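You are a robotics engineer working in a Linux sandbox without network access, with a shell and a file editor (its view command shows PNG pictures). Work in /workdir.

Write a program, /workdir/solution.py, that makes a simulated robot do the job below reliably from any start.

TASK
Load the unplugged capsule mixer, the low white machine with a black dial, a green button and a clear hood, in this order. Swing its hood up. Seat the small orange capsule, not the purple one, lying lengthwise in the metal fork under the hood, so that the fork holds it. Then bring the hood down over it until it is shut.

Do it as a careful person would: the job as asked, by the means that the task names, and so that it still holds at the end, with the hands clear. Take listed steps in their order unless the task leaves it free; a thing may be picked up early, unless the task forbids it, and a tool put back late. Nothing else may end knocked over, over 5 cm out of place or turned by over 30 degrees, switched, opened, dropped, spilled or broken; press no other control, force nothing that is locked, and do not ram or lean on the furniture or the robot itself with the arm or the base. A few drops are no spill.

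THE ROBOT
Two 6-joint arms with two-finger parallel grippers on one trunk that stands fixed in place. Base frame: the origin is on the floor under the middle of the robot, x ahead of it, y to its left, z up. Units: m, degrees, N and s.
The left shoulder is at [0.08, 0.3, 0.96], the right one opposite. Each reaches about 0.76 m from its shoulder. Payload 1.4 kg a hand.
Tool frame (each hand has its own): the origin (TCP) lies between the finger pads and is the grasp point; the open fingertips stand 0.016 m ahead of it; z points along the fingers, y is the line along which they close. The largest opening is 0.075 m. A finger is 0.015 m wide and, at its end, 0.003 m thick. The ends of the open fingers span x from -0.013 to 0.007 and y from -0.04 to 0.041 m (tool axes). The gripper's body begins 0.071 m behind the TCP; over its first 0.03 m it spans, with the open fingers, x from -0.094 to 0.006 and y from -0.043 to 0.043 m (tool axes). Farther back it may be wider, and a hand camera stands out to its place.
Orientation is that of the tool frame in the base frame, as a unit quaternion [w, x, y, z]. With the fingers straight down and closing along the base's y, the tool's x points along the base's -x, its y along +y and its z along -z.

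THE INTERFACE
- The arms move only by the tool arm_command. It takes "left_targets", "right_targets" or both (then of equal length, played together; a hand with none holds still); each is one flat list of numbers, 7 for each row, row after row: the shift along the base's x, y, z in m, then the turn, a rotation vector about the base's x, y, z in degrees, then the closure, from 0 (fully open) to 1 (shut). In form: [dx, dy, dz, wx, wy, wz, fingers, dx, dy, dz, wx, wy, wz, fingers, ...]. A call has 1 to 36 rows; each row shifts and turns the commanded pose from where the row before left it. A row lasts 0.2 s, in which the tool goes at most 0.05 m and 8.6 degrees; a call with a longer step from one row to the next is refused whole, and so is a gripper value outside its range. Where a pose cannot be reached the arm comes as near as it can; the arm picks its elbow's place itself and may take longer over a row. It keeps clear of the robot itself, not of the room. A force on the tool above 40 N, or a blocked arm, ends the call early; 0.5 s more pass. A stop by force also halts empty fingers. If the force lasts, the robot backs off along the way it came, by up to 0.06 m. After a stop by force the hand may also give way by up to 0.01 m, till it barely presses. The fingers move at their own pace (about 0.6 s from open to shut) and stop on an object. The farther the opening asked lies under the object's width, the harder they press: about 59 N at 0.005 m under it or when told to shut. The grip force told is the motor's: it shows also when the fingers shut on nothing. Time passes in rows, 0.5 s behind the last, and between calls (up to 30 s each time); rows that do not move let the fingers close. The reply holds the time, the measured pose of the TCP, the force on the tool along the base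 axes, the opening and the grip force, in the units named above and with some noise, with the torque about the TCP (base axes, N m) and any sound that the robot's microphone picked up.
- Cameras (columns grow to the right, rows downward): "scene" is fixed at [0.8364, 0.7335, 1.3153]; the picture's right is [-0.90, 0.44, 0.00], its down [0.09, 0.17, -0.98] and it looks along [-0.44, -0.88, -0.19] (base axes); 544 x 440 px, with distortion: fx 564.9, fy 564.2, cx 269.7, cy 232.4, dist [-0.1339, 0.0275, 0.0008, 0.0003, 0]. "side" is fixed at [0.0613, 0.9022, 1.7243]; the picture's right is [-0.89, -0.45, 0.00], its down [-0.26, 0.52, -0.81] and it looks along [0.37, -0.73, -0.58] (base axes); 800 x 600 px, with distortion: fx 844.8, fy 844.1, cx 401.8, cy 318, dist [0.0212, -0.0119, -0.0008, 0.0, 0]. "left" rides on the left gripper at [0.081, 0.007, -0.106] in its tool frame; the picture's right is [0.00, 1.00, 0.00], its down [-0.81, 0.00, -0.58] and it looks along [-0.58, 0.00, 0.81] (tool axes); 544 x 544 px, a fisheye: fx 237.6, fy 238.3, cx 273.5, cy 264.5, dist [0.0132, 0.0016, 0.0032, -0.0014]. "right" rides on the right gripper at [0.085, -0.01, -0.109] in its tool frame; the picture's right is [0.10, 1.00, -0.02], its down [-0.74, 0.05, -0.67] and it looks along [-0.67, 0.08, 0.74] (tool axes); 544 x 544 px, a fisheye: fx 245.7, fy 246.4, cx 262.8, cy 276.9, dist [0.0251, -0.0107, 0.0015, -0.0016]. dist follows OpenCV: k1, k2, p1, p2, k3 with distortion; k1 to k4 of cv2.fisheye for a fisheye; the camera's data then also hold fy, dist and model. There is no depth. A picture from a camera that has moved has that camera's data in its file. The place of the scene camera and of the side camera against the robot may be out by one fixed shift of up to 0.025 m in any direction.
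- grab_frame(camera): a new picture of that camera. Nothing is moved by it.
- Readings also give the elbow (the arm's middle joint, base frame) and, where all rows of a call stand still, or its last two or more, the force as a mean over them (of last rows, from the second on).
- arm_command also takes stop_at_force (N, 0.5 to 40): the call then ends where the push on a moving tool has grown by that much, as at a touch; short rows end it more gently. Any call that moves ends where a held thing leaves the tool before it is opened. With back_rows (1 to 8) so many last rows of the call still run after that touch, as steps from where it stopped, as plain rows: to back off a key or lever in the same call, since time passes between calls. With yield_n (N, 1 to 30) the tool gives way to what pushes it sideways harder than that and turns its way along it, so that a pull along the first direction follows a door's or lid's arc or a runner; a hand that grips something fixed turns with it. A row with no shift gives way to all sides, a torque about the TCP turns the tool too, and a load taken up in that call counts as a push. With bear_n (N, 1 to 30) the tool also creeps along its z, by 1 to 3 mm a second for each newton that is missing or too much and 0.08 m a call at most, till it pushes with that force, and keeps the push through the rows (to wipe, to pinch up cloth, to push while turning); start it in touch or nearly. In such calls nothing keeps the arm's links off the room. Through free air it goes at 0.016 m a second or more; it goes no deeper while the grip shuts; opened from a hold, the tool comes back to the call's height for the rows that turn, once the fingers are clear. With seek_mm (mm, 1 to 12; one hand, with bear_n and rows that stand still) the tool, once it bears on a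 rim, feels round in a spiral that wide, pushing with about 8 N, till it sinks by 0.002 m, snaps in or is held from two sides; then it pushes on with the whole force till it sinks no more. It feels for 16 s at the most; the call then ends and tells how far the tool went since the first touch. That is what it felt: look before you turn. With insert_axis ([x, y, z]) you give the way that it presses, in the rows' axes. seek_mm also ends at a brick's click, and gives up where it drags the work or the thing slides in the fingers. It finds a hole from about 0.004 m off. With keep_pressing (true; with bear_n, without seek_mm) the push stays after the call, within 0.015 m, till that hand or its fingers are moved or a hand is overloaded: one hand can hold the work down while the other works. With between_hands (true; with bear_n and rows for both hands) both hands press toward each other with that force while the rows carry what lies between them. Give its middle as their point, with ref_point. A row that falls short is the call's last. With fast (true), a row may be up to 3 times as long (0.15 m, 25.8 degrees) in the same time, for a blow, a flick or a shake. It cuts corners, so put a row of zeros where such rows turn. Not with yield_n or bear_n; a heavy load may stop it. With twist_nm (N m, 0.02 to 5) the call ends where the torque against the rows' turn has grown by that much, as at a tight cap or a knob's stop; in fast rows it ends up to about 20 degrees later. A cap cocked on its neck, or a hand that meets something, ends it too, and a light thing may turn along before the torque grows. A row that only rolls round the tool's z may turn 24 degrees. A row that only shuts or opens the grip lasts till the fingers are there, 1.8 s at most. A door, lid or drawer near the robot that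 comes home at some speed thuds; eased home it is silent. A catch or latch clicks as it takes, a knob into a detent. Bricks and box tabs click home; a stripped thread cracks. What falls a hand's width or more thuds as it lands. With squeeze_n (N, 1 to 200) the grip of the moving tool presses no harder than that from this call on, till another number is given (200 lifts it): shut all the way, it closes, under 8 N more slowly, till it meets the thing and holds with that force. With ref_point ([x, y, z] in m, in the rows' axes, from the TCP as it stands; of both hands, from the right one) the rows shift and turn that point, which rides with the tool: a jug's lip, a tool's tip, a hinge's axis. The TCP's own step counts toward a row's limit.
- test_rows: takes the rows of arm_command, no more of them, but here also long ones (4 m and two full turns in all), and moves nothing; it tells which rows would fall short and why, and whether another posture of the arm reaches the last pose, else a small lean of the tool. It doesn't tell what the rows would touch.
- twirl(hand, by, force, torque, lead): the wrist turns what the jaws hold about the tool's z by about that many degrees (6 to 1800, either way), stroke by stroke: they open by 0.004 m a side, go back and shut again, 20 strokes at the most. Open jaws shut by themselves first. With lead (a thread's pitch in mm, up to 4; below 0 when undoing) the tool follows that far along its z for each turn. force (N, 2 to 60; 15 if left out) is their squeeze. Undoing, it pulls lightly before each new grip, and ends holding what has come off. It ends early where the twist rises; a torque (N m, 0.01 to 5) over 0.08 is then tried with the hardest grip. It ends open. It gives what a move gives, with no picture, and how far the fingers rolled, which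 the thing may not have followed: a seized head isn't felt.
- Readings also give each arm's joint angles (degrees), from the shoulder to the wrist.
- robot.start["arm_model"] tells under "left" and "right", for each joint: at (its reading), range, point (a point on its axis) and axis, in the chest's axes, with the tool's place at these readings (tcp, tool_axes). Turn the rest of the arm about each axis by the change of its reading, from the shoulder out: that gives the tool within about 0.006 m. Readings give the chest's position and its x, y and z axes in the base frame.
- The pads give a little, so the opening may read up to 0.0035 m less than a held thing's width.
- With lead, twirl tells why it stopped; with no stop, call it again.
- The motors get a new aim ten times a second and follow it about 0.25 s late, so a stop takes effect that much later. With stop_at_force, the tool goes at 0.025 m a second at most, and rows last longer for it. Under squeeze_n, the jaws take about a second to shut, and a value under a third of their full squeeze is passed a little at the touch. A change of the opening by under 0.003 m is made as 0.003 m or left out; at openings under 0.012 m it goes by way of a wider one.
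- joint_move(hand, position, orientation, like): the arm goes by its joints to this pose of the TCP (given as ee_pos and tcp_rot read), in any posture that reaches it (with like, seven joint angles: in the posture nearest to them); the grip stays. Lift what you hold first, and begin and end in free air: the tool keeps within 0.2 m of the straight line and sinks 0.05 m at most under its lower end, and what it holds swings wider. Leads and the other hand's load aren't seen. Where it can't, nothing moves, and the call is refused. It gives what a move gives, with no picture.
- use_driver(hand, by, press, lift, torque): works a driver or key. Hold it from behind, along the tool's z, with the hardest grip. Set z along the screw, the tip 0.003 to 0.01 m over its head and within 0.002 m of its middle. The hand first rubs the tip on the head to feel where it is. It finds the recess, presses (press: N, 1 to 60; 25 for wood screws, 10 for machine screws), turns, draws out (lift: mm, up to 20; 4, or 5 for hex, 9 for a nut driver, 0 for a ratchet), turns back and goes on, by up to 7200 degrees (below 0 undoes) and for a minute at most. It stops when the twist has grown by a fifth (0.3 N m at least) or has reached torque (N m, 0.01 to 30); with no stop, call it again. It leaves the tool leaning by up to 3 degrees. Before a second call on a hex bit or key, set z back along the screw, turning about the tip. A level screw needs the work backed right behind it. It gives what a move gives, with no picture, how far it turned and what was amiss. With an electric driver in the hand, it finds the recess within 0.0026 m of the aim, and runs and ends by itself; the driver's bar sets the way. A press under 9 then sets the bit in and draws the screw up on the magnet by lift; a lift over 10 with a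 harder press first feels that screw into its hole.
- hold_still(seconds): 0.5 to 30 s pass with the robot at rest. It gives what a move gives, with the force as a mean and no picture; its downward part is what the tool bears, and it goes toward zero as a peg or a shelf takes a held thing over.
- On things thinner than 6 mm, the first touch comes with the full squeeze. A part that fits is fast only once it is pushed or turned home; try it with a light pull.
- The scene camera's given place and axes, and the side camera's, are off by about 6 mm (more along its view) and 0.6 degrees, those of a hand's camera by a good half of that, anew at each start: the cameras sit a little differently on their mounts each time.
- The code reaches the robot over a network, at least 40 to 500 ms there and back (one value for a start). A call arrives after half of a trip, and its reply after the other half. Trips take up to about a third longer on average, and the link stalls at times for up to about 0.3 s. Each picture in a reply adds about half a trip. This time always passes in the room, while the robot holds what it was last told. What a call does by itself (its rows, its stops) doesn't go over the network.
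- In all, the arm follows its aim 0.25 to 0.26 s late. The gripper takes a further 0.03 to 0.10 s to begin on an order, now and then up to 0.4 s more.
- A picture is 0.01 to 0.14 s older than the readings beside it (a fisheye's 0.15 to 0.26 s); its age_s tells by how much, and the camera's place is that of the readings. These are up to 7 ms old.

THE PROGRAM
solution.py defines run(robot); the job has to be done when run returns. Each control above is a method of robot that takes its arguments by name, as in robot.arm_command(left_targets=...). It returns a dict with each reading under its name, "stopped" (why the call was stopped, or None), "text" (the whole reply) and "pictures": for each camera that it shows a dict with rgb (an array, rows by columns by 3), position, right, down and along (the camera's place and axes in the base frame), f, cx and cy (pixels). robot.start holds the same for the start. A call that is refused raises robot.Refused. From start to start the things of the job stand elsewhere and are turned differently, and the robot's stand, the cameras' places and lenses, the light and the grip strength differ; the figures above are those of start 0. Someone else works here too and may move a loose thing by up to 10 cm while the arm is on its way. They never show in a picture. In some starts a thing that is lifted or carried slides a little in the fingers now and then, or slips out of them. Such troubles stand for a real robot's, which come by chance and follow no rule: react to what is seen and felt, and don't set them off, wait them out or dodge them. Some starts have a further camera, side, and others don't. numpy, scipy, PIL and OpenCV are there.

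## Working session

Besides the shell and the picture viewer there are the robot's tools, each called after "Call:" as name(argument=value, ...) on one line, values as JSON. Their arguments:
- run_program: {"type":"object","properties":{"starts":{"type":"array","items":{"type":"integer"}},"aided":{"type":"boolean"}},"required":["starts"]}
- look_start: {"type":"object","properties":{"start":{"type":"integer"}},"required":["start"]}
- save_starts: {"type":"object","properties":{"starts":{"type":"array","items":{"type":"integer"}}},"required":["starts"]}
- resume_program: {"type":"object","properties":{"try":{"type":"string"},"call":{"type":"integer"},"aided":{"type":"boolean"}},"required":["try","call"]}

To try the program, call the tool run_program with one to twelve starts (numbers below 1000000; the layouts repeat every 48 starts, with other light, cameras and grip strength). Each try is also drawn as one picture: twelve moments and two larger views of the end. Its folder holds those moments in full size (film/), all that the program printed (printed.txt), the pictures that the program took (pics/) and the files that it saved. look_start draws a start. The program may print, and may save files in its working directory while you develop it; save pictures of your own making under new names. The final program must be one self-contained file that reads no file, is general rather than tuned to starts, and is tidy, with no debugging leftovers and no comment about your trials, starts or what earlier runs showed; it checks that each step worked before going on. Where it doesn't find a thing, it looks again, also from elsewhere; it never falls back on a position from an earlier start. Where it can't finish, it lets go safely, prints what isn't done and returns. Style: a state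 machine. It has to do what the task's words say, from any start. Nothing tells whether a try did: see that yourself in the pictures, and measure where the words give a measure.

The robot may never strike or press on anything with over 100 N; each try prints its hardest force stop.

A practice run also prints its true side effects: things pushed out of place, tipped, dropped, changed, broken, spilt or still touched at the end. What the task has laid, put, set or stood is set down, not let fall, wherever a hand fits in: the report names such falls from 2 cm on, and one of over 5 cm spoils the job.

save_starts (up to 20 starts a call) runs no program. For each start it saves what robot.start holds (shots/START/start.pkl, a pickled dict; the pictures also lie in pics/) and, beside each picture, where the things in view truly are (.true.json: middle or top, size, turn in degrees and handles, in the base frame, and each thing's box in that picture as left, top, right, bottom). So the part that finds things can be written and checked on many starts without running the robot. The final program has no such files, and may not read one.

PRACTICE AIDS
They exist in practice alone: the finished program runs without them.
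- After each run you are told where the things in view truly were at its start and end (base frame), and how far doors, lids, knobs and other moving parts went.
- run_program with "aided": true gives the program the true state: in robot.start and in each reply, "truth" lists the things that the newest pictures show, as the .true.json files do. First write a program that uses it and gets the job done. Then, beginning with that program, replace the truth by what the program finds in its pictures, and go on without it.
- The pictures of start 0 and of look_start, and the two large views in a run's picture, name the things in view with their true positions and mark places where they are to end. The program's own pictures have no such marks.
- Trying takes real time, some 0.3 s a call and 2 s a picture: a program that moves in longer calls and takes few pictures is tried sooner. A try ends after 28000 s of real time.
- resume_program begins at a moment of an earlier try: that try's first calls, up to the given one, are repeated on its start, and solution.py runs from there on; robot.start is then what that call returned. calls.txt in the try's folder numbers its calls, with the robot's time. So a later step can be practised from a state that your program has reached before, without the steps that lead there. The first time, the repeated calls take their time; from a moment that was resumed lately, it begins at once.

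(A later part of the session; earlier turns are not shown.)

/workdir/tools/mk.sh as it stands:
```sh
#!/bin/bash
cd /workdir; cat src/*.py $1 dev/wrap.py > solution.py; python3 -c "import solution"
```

```bash
cd /workdir && cat src/70*.py src/75*.py; cat dev/wrap.py dev/e12.py
```

```text
# ---------------------------------------------------------------- moving among the things

def gripper_points(opening, camera):
    """Points on the fingers, the gripper's body, the wrist and the camera (tool frame)."""
    half = opening / 2 / MM
    sections = [((-8, 7), 3, 16), ((-10, 7), 5, 8), ((-13, 7), 8, 0), ((-22, 7), 13, -15),
                ((-38, -15, 7), 18, -30), ((-60, -25, 7), 23, -45), ((-94, -44, 7), 26, -60)]
    points = [box(xs, (-half - thick, -half, half, half + thick), (z,)) for xs, thick, z in sections]
    points.append(box((-94, -69, -44, -19, 6), (-43, 0, 43), (-71, -100)))
    points.append(box((-80, -44, -10), (-33, 33), (-140, -180, -220)))
    points.append(camera + box((-6, 16), (-12, 12), (-18, 6)))
    return np.vstack(points)


def box_distance(points, shape, radius=0.0):
    """Signed distances of points from the rounded bounding box of a shape."""
    over = np.maximum(shape.min(0) + radius - points, points - shape.max(0) + radius)
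    return np.linalg.norm(np.maximum(over, 0), axis=1) + np.minimum(over.max(1), 0) - radius


class Hand:
    """Moves a tool to true poses, as far as the belief knows them."""
    # Ways out of a pose: so far up, and so far back along the fingers.
    RETREATS = ((0.05, 0), (0.12, 0), (0.11, 0.04), (0, 0.06), (0, 0.14))

    def __init__(self, arm, belief):
        self.arm, self.belief, self.name = arm, belief, arm.hand

    @property
    def pose(self):
        return self.belief.tool(self.name)

    def bearing(self, place):
        return heading(place - self.arm.base)

    def distance(self, place):
        return np.linalg.norm((place - self.arm.base)[:2])

    def reaches(self, *poses, spare=6 * MM):
        """Whether the tool gets to these poses with some reach to spare."""
        farther = [pose.shifted(spare * direction(self.bearing(pose.p))) for pose in poses]
        return all(self.belief.joints_for(self.name, pose) is not None for pose in farther)

    def perch(self, azimuth, tilt=40.0):
        """A drawn-in pose well above the work, facing this azimuth."""
        return Pose(self.arm.base + 0.32 * direction(azimuth) + 0.19 * UP, tool_axes(azimuth, tilt))

    def points(self, pose, opening=None):
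        return pose(gripper_points(self.arm.opening if opening is None else opening, self.arm.mount.p))

    def clearance(self, pose, opening=None):
        """Distance from the mixer and the counter, with a margin round the controls."""
        points = self.belief.mixer.inverse()(self.points(pose, opening))
        on_hood = hood_pose(self.belief.state[4]).inverse()(points)
        return min(points[:, 2].min(), box_distance(points, HOUSING, 10 * MM).min(),
                   box_distance(points, PARTS["fork"].points).min(),
                   *(box_distance(points, PARTS[name].points).min() - 5 * MM for name in ("dial", "button")),
                   *(box_distance(on_hood, PARTS[name].points).min() for name in HOOD))

    def picture(self):
        picture = self.arm.picture()
        self.belief.arrive(picture)
        return picture

    def path_through(self, poses, pace):
        """Joint angles row by row along straight lines through the poses, pace m a row."""
        path, joints = [], self.arm.joints
        for start, end in zip([self.pose] + poses, poses):
            distance, angle = start.gap(end)
            count = int(max(distance / pace, angle / 6)) + 1
            for k in range(count):
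                joints = self.belief.joints_for(self.name, start.toward(end, (k + 1) / count), joints)
                if joints is None:
                    raise Trouble(f"the {self.name} arm does not reach")
                path.append(joints)
        return path

    def play(self, path, push=None):
        if not self.arm.follow(path, push):
            raise Trouble(f"the {self.name} hand was held back")

    def glide(self, *poses, pace=8 * MM, push=None):
        self.play(self.path_through(list(poses), pace), push)

    def miss(self, pose):
        """How far the fingertips are from their place at this pose."""
        return self.pose(FINGERTIP) - pose(FINGERTIP)

    def settle(self, pose, across=1.2 * MM, height=2.5 * MM):
        """Goes straight to a pose in free air and works off what is missing."""
        for _ in range(5):
            self.glide(pose, pace=6 * MM)
            miss = self.miss(pose)
            if np.linalg.norm(miss[:2]) < across and abs(miss[2]) < height:
                return

    def retreats(self, pose):
        """Lists of joint angles that lead away from a pose."""
        raised = [pose.shifted(UP * lift - pose.R[:, 2] * back) for lift, back in self.RETREATS]
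        stops = [self.belief.joints_for(self.name, stop) for stop in raised]
        ways = [[]] + [[joints] for joints in stops if joints is not None]
        perch = self.belief.joints_for(self.name, self.perch(self.bearing(pose.p)))
        return ways + [way + [perch] for way in ways if perch is not None]

    def travel(self, pose):
        """Goes to a pose by the joints, on the shortest route that keeps clear of the things."""
        def length(route):
            places = [self.arm.chain.forward(joints).p for joints in [self.arm.joints] + route]
            return np.linalg.norm(np.diff(places, axis=0), axis=1).sum() + 0.03 * len(route)

        start, goal = self.pose, self.belief.joints_for(self.name, pose)
        if goal is None:
            raise Trouble(f"the {self.name} arm does not reach")
        ends = [(end.p, self.clearance(end) - 2 * MM) for end in (start, pose)]

        def clear(joints):
            tool = self.belief.tool(self.name, joints)
            needed = min(20 * MM, *(room + 0.15 * np.linalg.norm(tool.p - place) for place, room in ends))
            return self.clearance(tool) > needed

        routes = itertools.product(self.retreats(start), self.retreats(pose))
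        for route in sorted((out + back[::-1] + [goal] for out, back in routes), key=length):
            path = self.arm.joint_path(route)
            if all(map(clear, path)):
                return self.play(path)
        raise Trouble(f"the {self.name} hand has no clear way")

    def let_go(self):
        if self.arm.aimed_opening == 0:
            self.arm.grip(min(self.arm.opening + 12 * MM, FULL_OPENING))

    def back_off(self):
        """Draws back along the fingers or rises, whichever leaves more room."""
        pose = self.pose
        ways = [pose.shifted(-0.04 * pose.R[:, 2]), pose.shifted(0.03 * UP)]
        self.glide(max(ways, key=lambda way: self.reaches(way, spare=0) + self.clearance(pose.toward(way, 0.5))))

    def park(self):
        if self.pose.gap(self.perch(0))[0] > 0.03:
            self.travel(self.perch(0))


# ---------------------------------------------------------------- grasps

def distance_to(clutter, points):
    return np.linalg.norm(np.reshape(points, (-1, 1, 3))[..., :2] - clutter, axis=2).min(initial=1.0)


class Approach:
    """A way for a hand to come down on the lying capsule."""

    def __init__(self, hand, azimuth, tilt, opening, kind):
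        self.hand, self.azimuth, self.tilt, self.opening, self.kind = hand, azimuth, tilt, opening, (hand, kind)

    def contact(self, capsule):
        raise NotImplementedError

    def pose(self, capsule, lift=0.0):
        """The tool's pose on the capsule, or so far over it and, at long reach, a little drawn in."""
        inward = (self.hand.arm.base - capsule.p) * [0.7, 0.7, 0] * (self.hand.distance(capsule.p) > 0.55)
        return self.contact(capsule).shifted(lift * (UP + inward))

    def crowding(self, pose, clutter):
        """Grows as the low parts of the hand come near other things."""
        points = self.hand.points(pose, self.opening)
        room = distance_to(clutter, points[points[:, 2] < self.hand.belief.mixer.p[2] + 29 * MM])
        return max(0, 15 * MM - room) / (2 * MM)

    def works(self, capsule):
        return (abs(wrap(self.azimuth - self.hand.bearing(capsule.p))) < 100
                and all(self.hand.clearance(self.pose(capsule, lift), self.opening) > 4 * MM for lift in (4 * MM, 0.05))
                and self.hand.reaches(self.pose(capsule), self.pose(capsule, 0.05)))


class Grasp(Approach):
    """The fingers stand at a skew to the capsule's axis and pinch its ends or its sides.
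    A grasp for seating takes the ends high up, so that the capsule enters the fork ahead of the fingers."""
    ENDS, SIDES = (90, -90), (0, 180, 20, -20, 160, -160)
    TILTS = (20, 28, 35, 40, 44, 47, 50)

    def __init__(self, hand, capsule, skew, tilt, for_seating):
        self.skew, self.for_seating, self.by_ends = skew, for_seating, skew in self.ENDS
        self.width = CAPSULE_LENGTH if self.by_ends else 2 * CAPSULE_RADIUS
        super().__init__(hand, heading(capsule.R[:, 0]) + skew, tilt, (50 if self.by_ends else 36) * MM, skew)

    def contact(self, capsule):
        azimuth = self.azimuth + wrap(heading(capsule.R[:, 0]) + self.skew - self.azimuth, 180)
        place = capsule.p - (2.5 if self.for_seating else 4) * MM * UP
        rim = self.hand.belief.mixer.p[2] + FORK_RIM
        if capsule.p[2] > rim - 4 * MM:
            place[2] = max(place[2], rim + MM)
        return putting(FINGER_CORNER, place, tool_axes(azimuth, self.tilt))

    def cost(self, capsule, clutter):
        """Grows with an awkward wrist, skew fingers and other things near the hand."""
        return ((wrap(self.azimuth - self.hand.bearing(capsule.p)) / 45) ** 2 + ((self.tilt - 38) / 12) ** 2
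                + abs(wrap(self.skew, 90)) / 12 + self.crowding(self.pose(capsule), clutter))


class Drag(Approach):
    """Rolled on its side the hand reaches farther: its shut fingers bear on the capsule's far edge and draw it in."""
    CHOICES = ((40, 47, 51, 55, 60, 66), (90, -90, 55, -55), (11 * MM, -4 * MM), (0, 14, -14, 28, -28), (0.08, 0.04))

    def __init__(self, hand, capsule, tilt, roll, beyond, veer, length):
        super().__init__(hand, hand.bearing(capsule.p) + veer, tilt, 0, (roll, veer))
        self.roll, self.beyond, self.way = roll, beyond, -length * direction(self.azimuth)
        self.awkwardness = tilt / 5 - abs(roll) / 45 + abs(veer) / 15 - length / 0.03 - beyond / (4 * MM)

    def contact(self, capsule):
        outward = direction(self.azimuth)
        far_edge = np.abs(outward @ capsule.R[:, :2]) @ [CAPSULE_LENGTH / 2, CAPSULE_RADIUS]
        place = capsule.p + (far_edge + self.beyond) * outward + 13 * MM * UP
        return putting(FINGER_END, place, tool_axes(self.azimuth, self.tilt, self.roll))

    def cost(self, capsule, clutter):
        """Grows with a flat hand, a poor hold and other things near the hand's or the capsule's way."""
        shifts = np.linspace(0, 1, 5)[:, None] * self.way - 10 * MM * UP
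        return (self.awkwardness + max(self.crowding(self.pose(capsule).shifted(s), clutter) for s in shifts) / 3
                + max(0, 28 * MM - distance_to(clutter, capsule.p + shifts)) / MM)

    def works(self, capsule):
        x, _, z = self.hand.belief.mixer.inverse()(capsule.p + self.way)
        return (x > -0.13 and z < 0.02 and super().works(capsule)
                and self.hand.clearance(self.pose(capsule).shifted(self.way), 0) > 10 * MM)


class Planner:
    """Chooses how the capsule is taken, and where it is laid on its way to the fork."""
    # Places on the counter (mixer frame) to try for laying the capsule down, in this order.
    SPOTS = [(x, y) for y in (-0.18, -0.22, -0.15, -0.26, 0.2, 0.25, -0.3) for x in (-0.09, -0.06, -0.12)]
    SPOTS += [(-0.135, -0.12), (-0.14, -0.09), (-0.14, -0.02)]

    def __init__(self, belief, worker, helper):
        self.belief, self.worker, self.hands = belief, worker, (worker, helper)
        self.clutter = np.zeros((0, 2))
        self.failures = Counter()

    def seating_tilt(self):
        """The least tilt with which the worker gets over the fork."""
        for tilt in range(38, 70, 2):
            pose = self.belief.mixer @ putting(FINGER_CORNER, (FORK_RIM + 0.02) * UP, tool_axes(0, tilt))
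            if self.worker.clearance(pose) > 15 * MM and self.worker.reaches(pose, spare=15 * MM):
                return tilt
        return 70

    def cheapest(self, approaches, capsule, dearest=np.inf):
        """The approach of least cost that works, or None. Each failure makes its kind dearer."""
        near = self.clutter[np.linalg.norm(self.clutter - capsule.p[:2], axis=1) < 0.3]
        costed = [(approach.cost(capsule, near) + self.failures[approach.kind], approach)
                  for approach in approaches if approach.hand.distance(capsule.p) < 0.8]
        costed.sort(key=lambda pair: pair[0])
        return next((approach for cost, approach in costed if cost < dearest and approach.works(capsule)), None)

    def seating_grasp(self, capsule, dearest=3.5):
        """A grasp with which the worker can bring the capsule over the fork about level."""
        least = min(self.seating_tilt() - 6, 47)
        grasps = [Grasp(self.worker, capsule, skew, tilt, True)
                  for skew in Grasp.ENDS for tilt in Grasp.TILTS if tilt >= least]
        return self.cheapest(grasps, capsule, dearest)

    def moving_approach(self, capsule):
        """Any grasp or drag of either hand, a handy grasp first."""
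        grasps = [Grasp(hand, capsule, *choice, False)
                  for hand, *choice in itertools.product(self.hands, Grasp.ENDS + Grasp.SIDES, Grasp.TILTS)]
        drags = [Drag(hand, capsule, *choice) for hand, *choice in itertools.product(self.hands, *Drag.CHOICES)]
        return self.cheapest(grasps, capsule, 4.5) or self.cheapest(grasps + drags, capsule)

    def layings(self, grasp):
        """Poses of the tool, and of the capsule in it, for laying it on a free spot of the counter."""
        hand = grasp.hand
        held = hand.pose.inverse() @ self.belief.capsule
        for x, y in self.SPOTS:
            place = self.belief.mixer([x, y, CAPSULE_RADIUS])
            if distance_to(self.clutter, place) < 0.05 or max(hand.distance(place), self.worker.distance(place)) > 0.65:
                continue
            easy = hand.bearing(place)
            askew = wrap(self.worker.bearing(place) + (0 if grasp.by_ends else 90) - easy, 180)
            for swing in (*(askew * np.array([0.5, 0.25, 0.75, 0, 1])), wrap(askew + 180) / 2):
                pose = putting(held.p, place, tool_axes(easy + swing, grasp.tilt))
                if (hand.clearance(pose.shifted(14 * MM * UP), grasp.opening) > 10 * MM
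                        and not grasp.crowding(pose, self.clutter) and hand.reaches(pose, pose.shifted(0.04 * UP))):
                    yield pose, Pose(place, turn(UP * np.radians(heading(pose.R @ held.R[:, 0]))))

    def relay_pose(self, grasp):
        """Where the tool lays the capsule so that the worker gets it by its ends, or failing that, at all."""
        for pose, laid in self.layings(grasp):
            farther = laid.shifted(12 * MM * direction(self.worker.bearing(laid.p)))
            if self.seating_grasp(laid, 2.5) and self.seating_grasp(farther):
                return pose
        poses = [pose for pose, _ in self.layings(grasp)]
        if not poses:
            raise Trouble("there is no free place to lay the capsule")
        self.failures.update({(grasp.hand, skew): 3 for skew in Grasp.ENDS + Grasp.SIDES})
        return min(poses, key=lambda pose: self.worker.distance(pose.p))



# ======== development wrapper
import pickle, traceback
np.set_printoptions(precision=4,suppress=True,linewidth=200)
LOG=[]; OUT=[]
def say(*a): OUT.append(' '.join(map(str,a)))
def tget(T,name): return [t for t in (T or []) if t['name']==name]
def mm(v): return (np.array(v)*1000).round(1)
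class Rec:
    def __init__(s,r): s.r=r; s.start=r.start; s.Refused=r.Refused; LOG.append(['start',r.start]); s.truth=r.start.get('truth'); s.B=None; s.t=0
    def arm_command(s,**k):
        r=s.r.arm_command(**k); LOG.append(['go',r,k]); s.truth=r.get('truth'); s.t=r['t']
        x=[l for l in r['text'].split('\n') if not l.startswith(('left_','right_','t:','chest')) and 'joints allow' not in l and 'stops so far' not in l]
        if x: say('   !!',x)
        return r
    def grab_frame(s,camera):
        s.snap(); r=s.r.grab_frame(camera=camera); LOG.append(['pic '+camera,r]); s.truth=r.get('truth'); return r
    def snap(s):
        e=[e for e in LOG if e[0].startswith(('pic left','pic right'))]
        if e and len(e[-1])==2 and s.B is not None: e[-1].append((s.B.state.copy(),s.B.covariance.copy(),s.B.holder))
    def __getattr__(s,n): return getattr(s.r,n)
    def tr(s):
        for t in tget(s.truth,'mixer fork inside'): s.M=Pose(np.array(t['top'])-[0,0,.107],turn(UP*np.radians(t['yaw']+90))); s.yaw=t['yaw']+90
        if 'M' not in s.__dict__: return ''
        return ' '.join([f"hood {t['now']}" for t in tget(s.truth,'mixer hood')]+[f"cap {mm(s.M.inverse()(t['centre'])).round()} {wrap(t['yaw']-s.yaw)} {t['tilt']}" for t in tget(s.truth,'cement capsule') if t['centre'] not in s.purple])
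_binit=Belief.__init__
OPS=[]; DEPTH=[0]
def _bi(s,arms): DEPTH[0]+=1; _binit(s,arms); arms['left'].robot.B=s; DEPTH[0]-=1
Belief.__init__=_bi
def _op(cls,name):
    f=getattr(cls,name)
    def g(s,*a):
        B=getattr(s,'belief',s)
        if not DEPTH[0]: OPS.append((cls.__name__,name,len(LOG)-1,['PIC' if isinstance(x,Picture) else x for x in a],{h:x.joints.copy() for h,x in B.arms.items()},STATE[0]))
        DEPTH[0]+=1
        try: return f(s,*a)
        finally: DEPTH[0]-=1
    setattr(cls,name,g)
STATE=['']
for _n in 'arrive forget loosen lay_capsule take_capsule lose_capsule'.split(): _op(Belief,_n)
for _n in 'track_mixer find_mixer track_capsule find_capsule'.split(): _op(Sight,_n)
_follow=Arm.follow
def _fo(s,path,push=None,**k):
    r=_follow(s,path,push,**k); B=s.robot.B; t=B.tool(s.hand); e=t(FINGERTIP)-B.tool(s.hand,path[-1])(FINGERTIP)
    say(' ',len(LOG)-1,'%.0fs'%s.robot.t,s.hand[0],len(path),'tip',mm(B.mixer.inverse()(t(FINGERTIP))),'err',mm(e),'F',s.force,'' if push is None else 'push %s'%np.round(push,1),s.robot.tr()); return r
Arm.follow=_fo
_grip=Arm.grip
def _gr(s,o,**k):
    r=_grip(s,o,**k); say(' ',len(LOG)-1,s.hand[0],'grip',mm(o),'->',mm(r),LOG[-1][1].get(s.hand+'_gripper_force'),s.robot.tr()); return r
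Arm.grip=_gr
def _logged(cls,name):
    f=getattr(cls,name)
    def g(s,*a,**k):
        r=f(s,*a,**k); B=s.belief
        say('   ',len(LOG)-1,name,bool(r),*((mm(B.capsule.p),'%.0f'%heading(B.capsule.R[:,0]),B.holder and 'held %s %s'%(mm(B.state[5:8]),np.degrees(B.state[8:11]).round()) or '','rel',mm(B.mixer.inverse()(B.capsule.p)),B.arms['left'].robot.tr()) if 'caps' in name else (mm(B.mixer.p),'%.1f hood %.1f'%(np.degrees(B.state[3]),B.hood_angle)))); return r
    setattr(cls,name,g)
for _n in('track_mixer','find_mixer','search_mixer','track_capsule','find_capsule'): _logged(Sight,_n)
def _state(name):
    f=getattr(Job,name)
    def g(s):
        STATE[0]=name; say('==',name,(s.grasp.hand.name[0],'skew',s.grasp.kind[1],'tilt',s.grasp.tilt,'az %.0f'%wrap(s.grasp.azimuth)) if name=='approach_capsule' else '')
        try: return f(s)
        except Exception as e: say('== TROUBLE',repr(e)); raise
    g.__name__=name; setattr(Job,name,g)
for _n in 'survey inspect unlatch_hood raise_hood lower_hood locate_capsule choose_grasp pick_capsule relay_capsule seat_capsule recover check_seat drag_capsule leave_capsule approach_capsule'.split():
    if hasattr(Job,_n): _state(_n)
_main=run
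def run(robot):
    r=Rec(robot); m=tget(r.truth,'capsule mixer'); r.purple=[t['centre'] for t in tget(r.truth,'cement capsule') if m and t['yaw']==m[0]['yaw']]
    try: _main(r)
    except Exception: say(traceback.format_exc()); print('EXCEPTION',traceback.format_exc()[-300:])
    finally:
        r.snap(); open('out.txt','w').write('\n'.join(OUT)+'\n'); pickle.dump(LOG,open('log.pkl','wb')); pickle.dump(OPS,open('ops.pkl','wb'))

Job.MOST_TROUBLES=3; Job.MOST_STATES=45
```

```bash
cd /workdir && cat tools/seat.sh; for s in 7 17 21 14 27 12; do echo "--- $s"; tools/seat.sh 016_start$s 9 leave_capsule | cut -c1-150; done
```

```text
#!/bin/bash
# seat.sh RUN_startN [lines] [state]
awk "/== ${3:-seat_capsule}/{f=1} f" /workdir/runs/$1/out.txt | sed -E 's/ hood [-0-9.]+ cap/ T/; s/(track_capsule|find_capsule) (True|False) \[[^]]*\]/\1 \2/; s/\. / /g; s/ +/ /g; s/\[ /[/g; s/track_/t_/; s/ [0-9]+s / /' | grep -v 't_mixer True' | head -${2:-30}
--- 7
== leave_capsule 
 93 l 1 tip [6.2 -1.8 117.9] err [1.6 0.2 0.4] F [-6.3 2.6 -1.6] push [-0 -0 -0.5] T [1 -2 118.] 90.0 13
 94 l grip 39.0 -> 39.3 0.1 T [2 -2 115.] 89.0 0
 94 l grip 39.0 -> 39.3 0.1 T [2 -2 115.] 89.0 0
 95 l 3 tip [8.9 -0.7 140.1] err [1.9 1.3 0 ] F [-6.3 3.1 -1.6] T [2 -2 115.] 89.0 0
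== check_seat 
 96 l grip 75.0 -> 74.9 0.2 T [2 -2 115.] 89.0 0
 97 l 4 tip [-57.1 -2.1 172.5] err [2.7 -2.4 2.5] F [5.6 -2 0.7] T [2 -2 115.] 89.0 0
 99 t_capsule True 82 rel [3.7 -2.1 115.4] T [2 -2 115.] 89.0 0
--- 17
== leave_capsule 
 110 l 1 tip [-1.5 0.8 113.5] err [-1.2 -0 0.4] F [-8.3 1.4 -3.3] push [-0 -0 -0.5] T [-1 0 116.] -91.0 1
 111 l grip 39.0 -> 32.8 0.1 T [-1 0 116.] -91.0 1
 112 l grip 0 -> 32.0 16.0 T [-1 0 116.] -91.0 1
 113 l grip 39.0 -> 32.8 0.1 T [-1 -1 115.] -91.0 1
 114 l grip 0 -> 32.0 15.7 T [-1 0 115.] -91.0 1
 115 l 1 tip [-1.6 0.5 114.9] err [-1.3 -0.3 -1.2] F [-5.6 1.1 0.4] T [-1 1 116.] -91.0 2
 116 l 1 tip [-0.1 0.9 116.3] err [0.2 0.2 0.2] F [-7.7 1.3 -2.4] T [0 1 118.] -91.0 1
 117 l grip 39.0 -> 39.0 0.1 T [-0 -1 115.] -93.0 0
--- 21
== leave_capsule 
 96 l 1 tip [6 -0.4 115.4] err [-1.5 -0.1 0.2] F [-8.1 1.6 -1.3] push [-0 -0 -0.5] T [2 0 115.] -91.0 2
 97 l grip 39.0 -> 34.0 0.1 T [2 0 115.] -91.0 0
 98 l grip 0 -> 32.3 15.7 T [2 0 114.] -90.0 0
 99 l 1 tip [6.3 -0.2 115.7] err [-1.2 0.1 -1.5] F [-6.7 2.8 -2.7] T [3 0 115.] -90.0 0
 100 l 1 tip [6.1 -0.9 116.3] err [-1.4 -0.6 -0.8] F [-4.4 1.4 -1.2] T [3 0 115.] -90.0 0
 101 l grip 39.0 -> 34.0 0.1 T [3 0 114.] -90.0 0
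 102 l grip 0 -> 32.3 15.3 T [3 0 115.] -90.0 0
 103 l 1 tip [6.4 -0.1 117 ] err [-1.1 0.2 -1.2] F [2.4 -1.8 0.7] T [3 0 115.] -90.0 0
--- 14
== leave_capsule 
 118 l 1 tip [-2.4 -0.1 115.4] err [-1 -0.1 1 ] F [-3.3 1 0.6] push [-0 -0 -0.5] T [-3 0 119.] 90.0 11
 119 l grip 39.0 -> 33.0 0.1 T [-3 0 116.] 89.0 11
 120 l grip 0 -> 32.2 15.2 T [-3 0 116.] 89.0 11
 121 l 1 tip [-1.3 -0.3 115.9] err [0.1 -0.3 -0.6] F [2.4 -2.4 1.2] T [-2 0 116.] 89.0 11
 122 l grip 39.0 -> 33.2 0.2 T [-2 0 116.] 89.0 9
 123 l grip 0 -> 32.2 15.4 T [-2 0 116.] 89.0 9
 124 l 1 tip [-1.7 0 116.7] err [-0.3 0 -0.8] F [3.1 -3.1 0.3] T [-2 0 116.] 89.0 9
 125 l grip 39.0 -> 33.8 0.0 T [-1 0 115.] 90.0 0
--- 27
== leave_capsule 
 77 l 1 tip [4.2 -0.2 119.4] err [-0.9 -0.3 0.2] F [-6.4 3.3 -1.1] push [-0 -0 -0.5] T [3 -1 115.] -90.0 2
 78 l grip 39.0 -> 39.1 0.1 T [3 -1 115.] -91.0 0
 78 l grip 39.0 -> 39.1 0.1 T [3 -1 115.] -91.0 0
 79 l 3 tip [4.7 -0.6 141.5] err [0.7 0.7 -0.6] F [-8.9 3.8 -3.9] T [3 -1 115.] -91.0 0
== check_seat 
 80 l grip 75.0 -> 75.0 0.0 T [3 -1 115.] -91.0 0
 81 l 3 tip [-59.7 -1 173.4] err [0.4 -0.9 3.4] F [8.5 -3.5 3.7] T [3 -1 115.] -91.0 0
 83 t_capsule True -81 rel [1 -1.6 116 ] T [3 -1 115.] -91.0 0
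--- 12
== leave_capsule 
 95 l 1 tip [1 -0.2 115 ] err [-0.7 -0.4 0.6] F [-6.7 4.1 -2.1] push [-0 -0 -0.5] T [-3 -1 115.] -90.0 3
 96 l grip 39.0 -> 32.5 0.0 T [-3 -1 115.] -90.0 3
 97 l grip 0 -> 32.2 14.8 T [-3 0 115.] -90.0 3
 98 l grip 39.0 -> 32.5 0.0 T [-3 -1 115.] -90.0 3
 99 l grip 0 -> 32.2 14.4 T [-3 0 115.] -90.0 3
 100 l 1 tip [1.1 0.4 115.9] err [-0.7 0.2 -1.5] F [-3.4 0.6 -2.7] T [-2 0 115.] -90.0 3
 101 l 1 tip [3.5 0.4 117.4] err [1.7 0.4 0 ] F [-1.3 0 -2.2] T [0 0 116.] -90.0 3
 102 l grip 39.0 -> 33.9 0.1 T [0 0 115.] -90.0 0
```

```bash
cd /workdir && for s in 21 14 12; do echo "--- $s"; tools/seat.sh 016_start$s 24 leave_capsule | tail -n +10 | cut -c1-120; done
```

```text
--- 21
 104 l 1 tip [6.5 -0.1 115.9] err [-1 0.2 -2.3] F [-1.8 0.5 0.8] T [3 0 114.] -90.0 0
 105 l 1 tip [6.2 -0.4 116.3] err [-1.3 -0.1 -1.8] F [-6.7 2.5 -0.4] T [3 0 115.] -90.0 0
 106 l 1 tip [6.5 -0.1 118.1] err [-1 0.2 -0 ] F [1.3 -0.2 1.3] T [3 0 117.] -90.0 0
 107 l grip 39.0 -> 39.1 0.1 T [3 -1 114.] -90.0 0
 107 l grip 39.0 -> 39.1 0.1 T [3 -1 114.] -90.0 0
 108 l 3 tip [9.2 -0.8 144.5] err [1.6 -0.4 2.3] F [-7.6 2.8 -3.6] T [3 -1 114.] -90.0 0
== check_seat 
 109 l grip 75.0 -> 75.1 0.1 T [3 -1 114.] -90.0 0
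 110 l 5 tip [-57.7 -1.5 173.9] err [2.3 -1.5 3.9] F [6.1 -1.9 2.3] T [3 -1 114.] -90.0 0
 112 t_capsule True -89 rel [1.7 -1.1 116 ] T [3 -1 114.] -90.0 0
== inspect 
 113 l 6 tip [-137.5 -1.3 199.5] err [2.5 -1.3 4.5] F [5.1 -1.5 3.3] T [3 -1 114.] -90.0 0
 113 l grip 75.0 -> 75.1 0.0 T [3 -1 114.] -90.0 0
 114 find_mixer True [618.5 146.6 865.5] -0.5 hood 89.3
== lower_hood 
--- 14
 126 l grip 0 -> 32.2 14.4 T [-1 0 115.] 90.0 0
 127 l 1 tip [-2 -0.5 119.3] err [-0.6 -0.5 0.9] F [-2.3 1.8 -2.2] T [-2 1 117.] 89.0 0
 128 l grip 39.0 -> 39.2 0.0 T [-2 -1 115.] 89.0 0
 128 l grip 39.0 -> 39.2 0.0 T [-2 -1 115.] 89.0 0
 129 l 3 tip [-2.4 -0 139.6] err [-0.6 0.2 -1.8] F [-7.6 4.9 -2.3] T [-2 -1 115.] 89.0 0
== check_seat 
 130 l grip 75.0 -> 75.0 0.1 T [-2 -1 115.] 89.0 0
 131 l 3 tip [-59.6 -1.2 169.1] err [0.5 -1.2 -0.9] F [9.3 -7.7 3.2] T [-2 -1 115.] 89.0 0
 133 t_capsule True 92 rel [-6 -0.9 116.3] T [-2 -1 115.] 89.0 0
== inspect 
 134 l 4 tip [-139.4 -0.8 197.1] err [0.7 -0.8 2.1] F [3.7 -3.4 2.4] T [-2 -1 115.] 89.0 0
 134 l grip 75.0 -> 75.0 0.0 T [-2 -1 115.] 89.0 0
 135 find_mixer True [637.1 34.2 859.3] 2.9 hood 87.1
== lower_hood 
 136 l 15 tip [80 2.1 242.6] err [-2 2 0.3] F [-7.5 2.8 -1.9] T [-2 -1 115.] 89.0 0
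--- 12
 103 l grip 0 -> 32.2 15.9 T [1 -0 115.] -90.0 0
 104 l grip 39.0 -> 33.9 0.1 T [1 -0 115.] -90.0 0
 105 l grip 0 -> 32.2 15.3 T [1 -0 115.] -90.0 0
 106 l 1 tip [2.7 -1 118.2] err [1 -1 -1.2] F [2.8 -1 -0.2] T [0 0 115.] -90.0 0
 107 l 1 tip [2.2 -1 118.7] err [0.5 -1.1 -0.7] F [6.5 -4.1 2.3] T [0 0 115.] -90.0 0
 108 l grip 39.0 -> 34.3 0.0 T [0 0 115.] -90.0 0
 109 l grip 0 -> 32.2 16.0 T [-1 1 116.] -90.0 0
 110 l grip 39.0 -> 39.2 0.1 T [-1 2 115.] -90.0 0
 110 l grip 39.0 -> 39.2 0.1 T [-1 2 115.] -90.0 0
 111 l 3 tip [0.7 0.9 144.4] err [-1.1 -0.1 2.9] F [-7.7 4.4 -3.7] T [-1 2 115.] -90.0 0
== check_seat 
 112 l grip 75.0 -> 74.9 0.2 T [-1 2 115.] -90.0 0
 113 l 3 tip [-58.5 -1.4 173.4] err [1.6 -1.3 3.4] F [5.6 -2.3 2.2] T [-1 2 115.] -90.0 0
 115 t_capsule True -81 rel [-2.1 1.4 116.3] T [-1 2 115.] -90.0 0
== inspect 
```

```bash
cd /workdir && cat > src/00_head.py <<'EOF'
"""Loads the capsule mixer: swings its hood up, seats the orange capsule in the fork and shuts the hood.

Only the hand cameras are used. Outlines of the mixer and the capsule are fitted to their pictures, which also
tells how far the arms' readings are off. The job is a state machine (class Job) that checks each step by sight
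or by the fingers' opening, and after any trouble sets down what it holds, looks again and goes on from there.
"""
EOF
tools/mk.sh dev/e12.py && head -12 solution.py
```

```text
"""Loads the capsule mixer: swings its hood up, seats the orange capsule in the fork and shuts the hood.

Only the hand cameras are used. Outlines of the mixer and the capsule are fitted to their pictures, which also
tells how far the arms' readings are off. The job is a state machine (class Job) that checks each step by sight
or by the fingers' opening, and after any trouble sets down what it holds, looks again and goes on from there.
"""
import itertools
from collections import Counter, namedtuple

import cv2
import numpy as np
from scipy.linalg import block_diag
```

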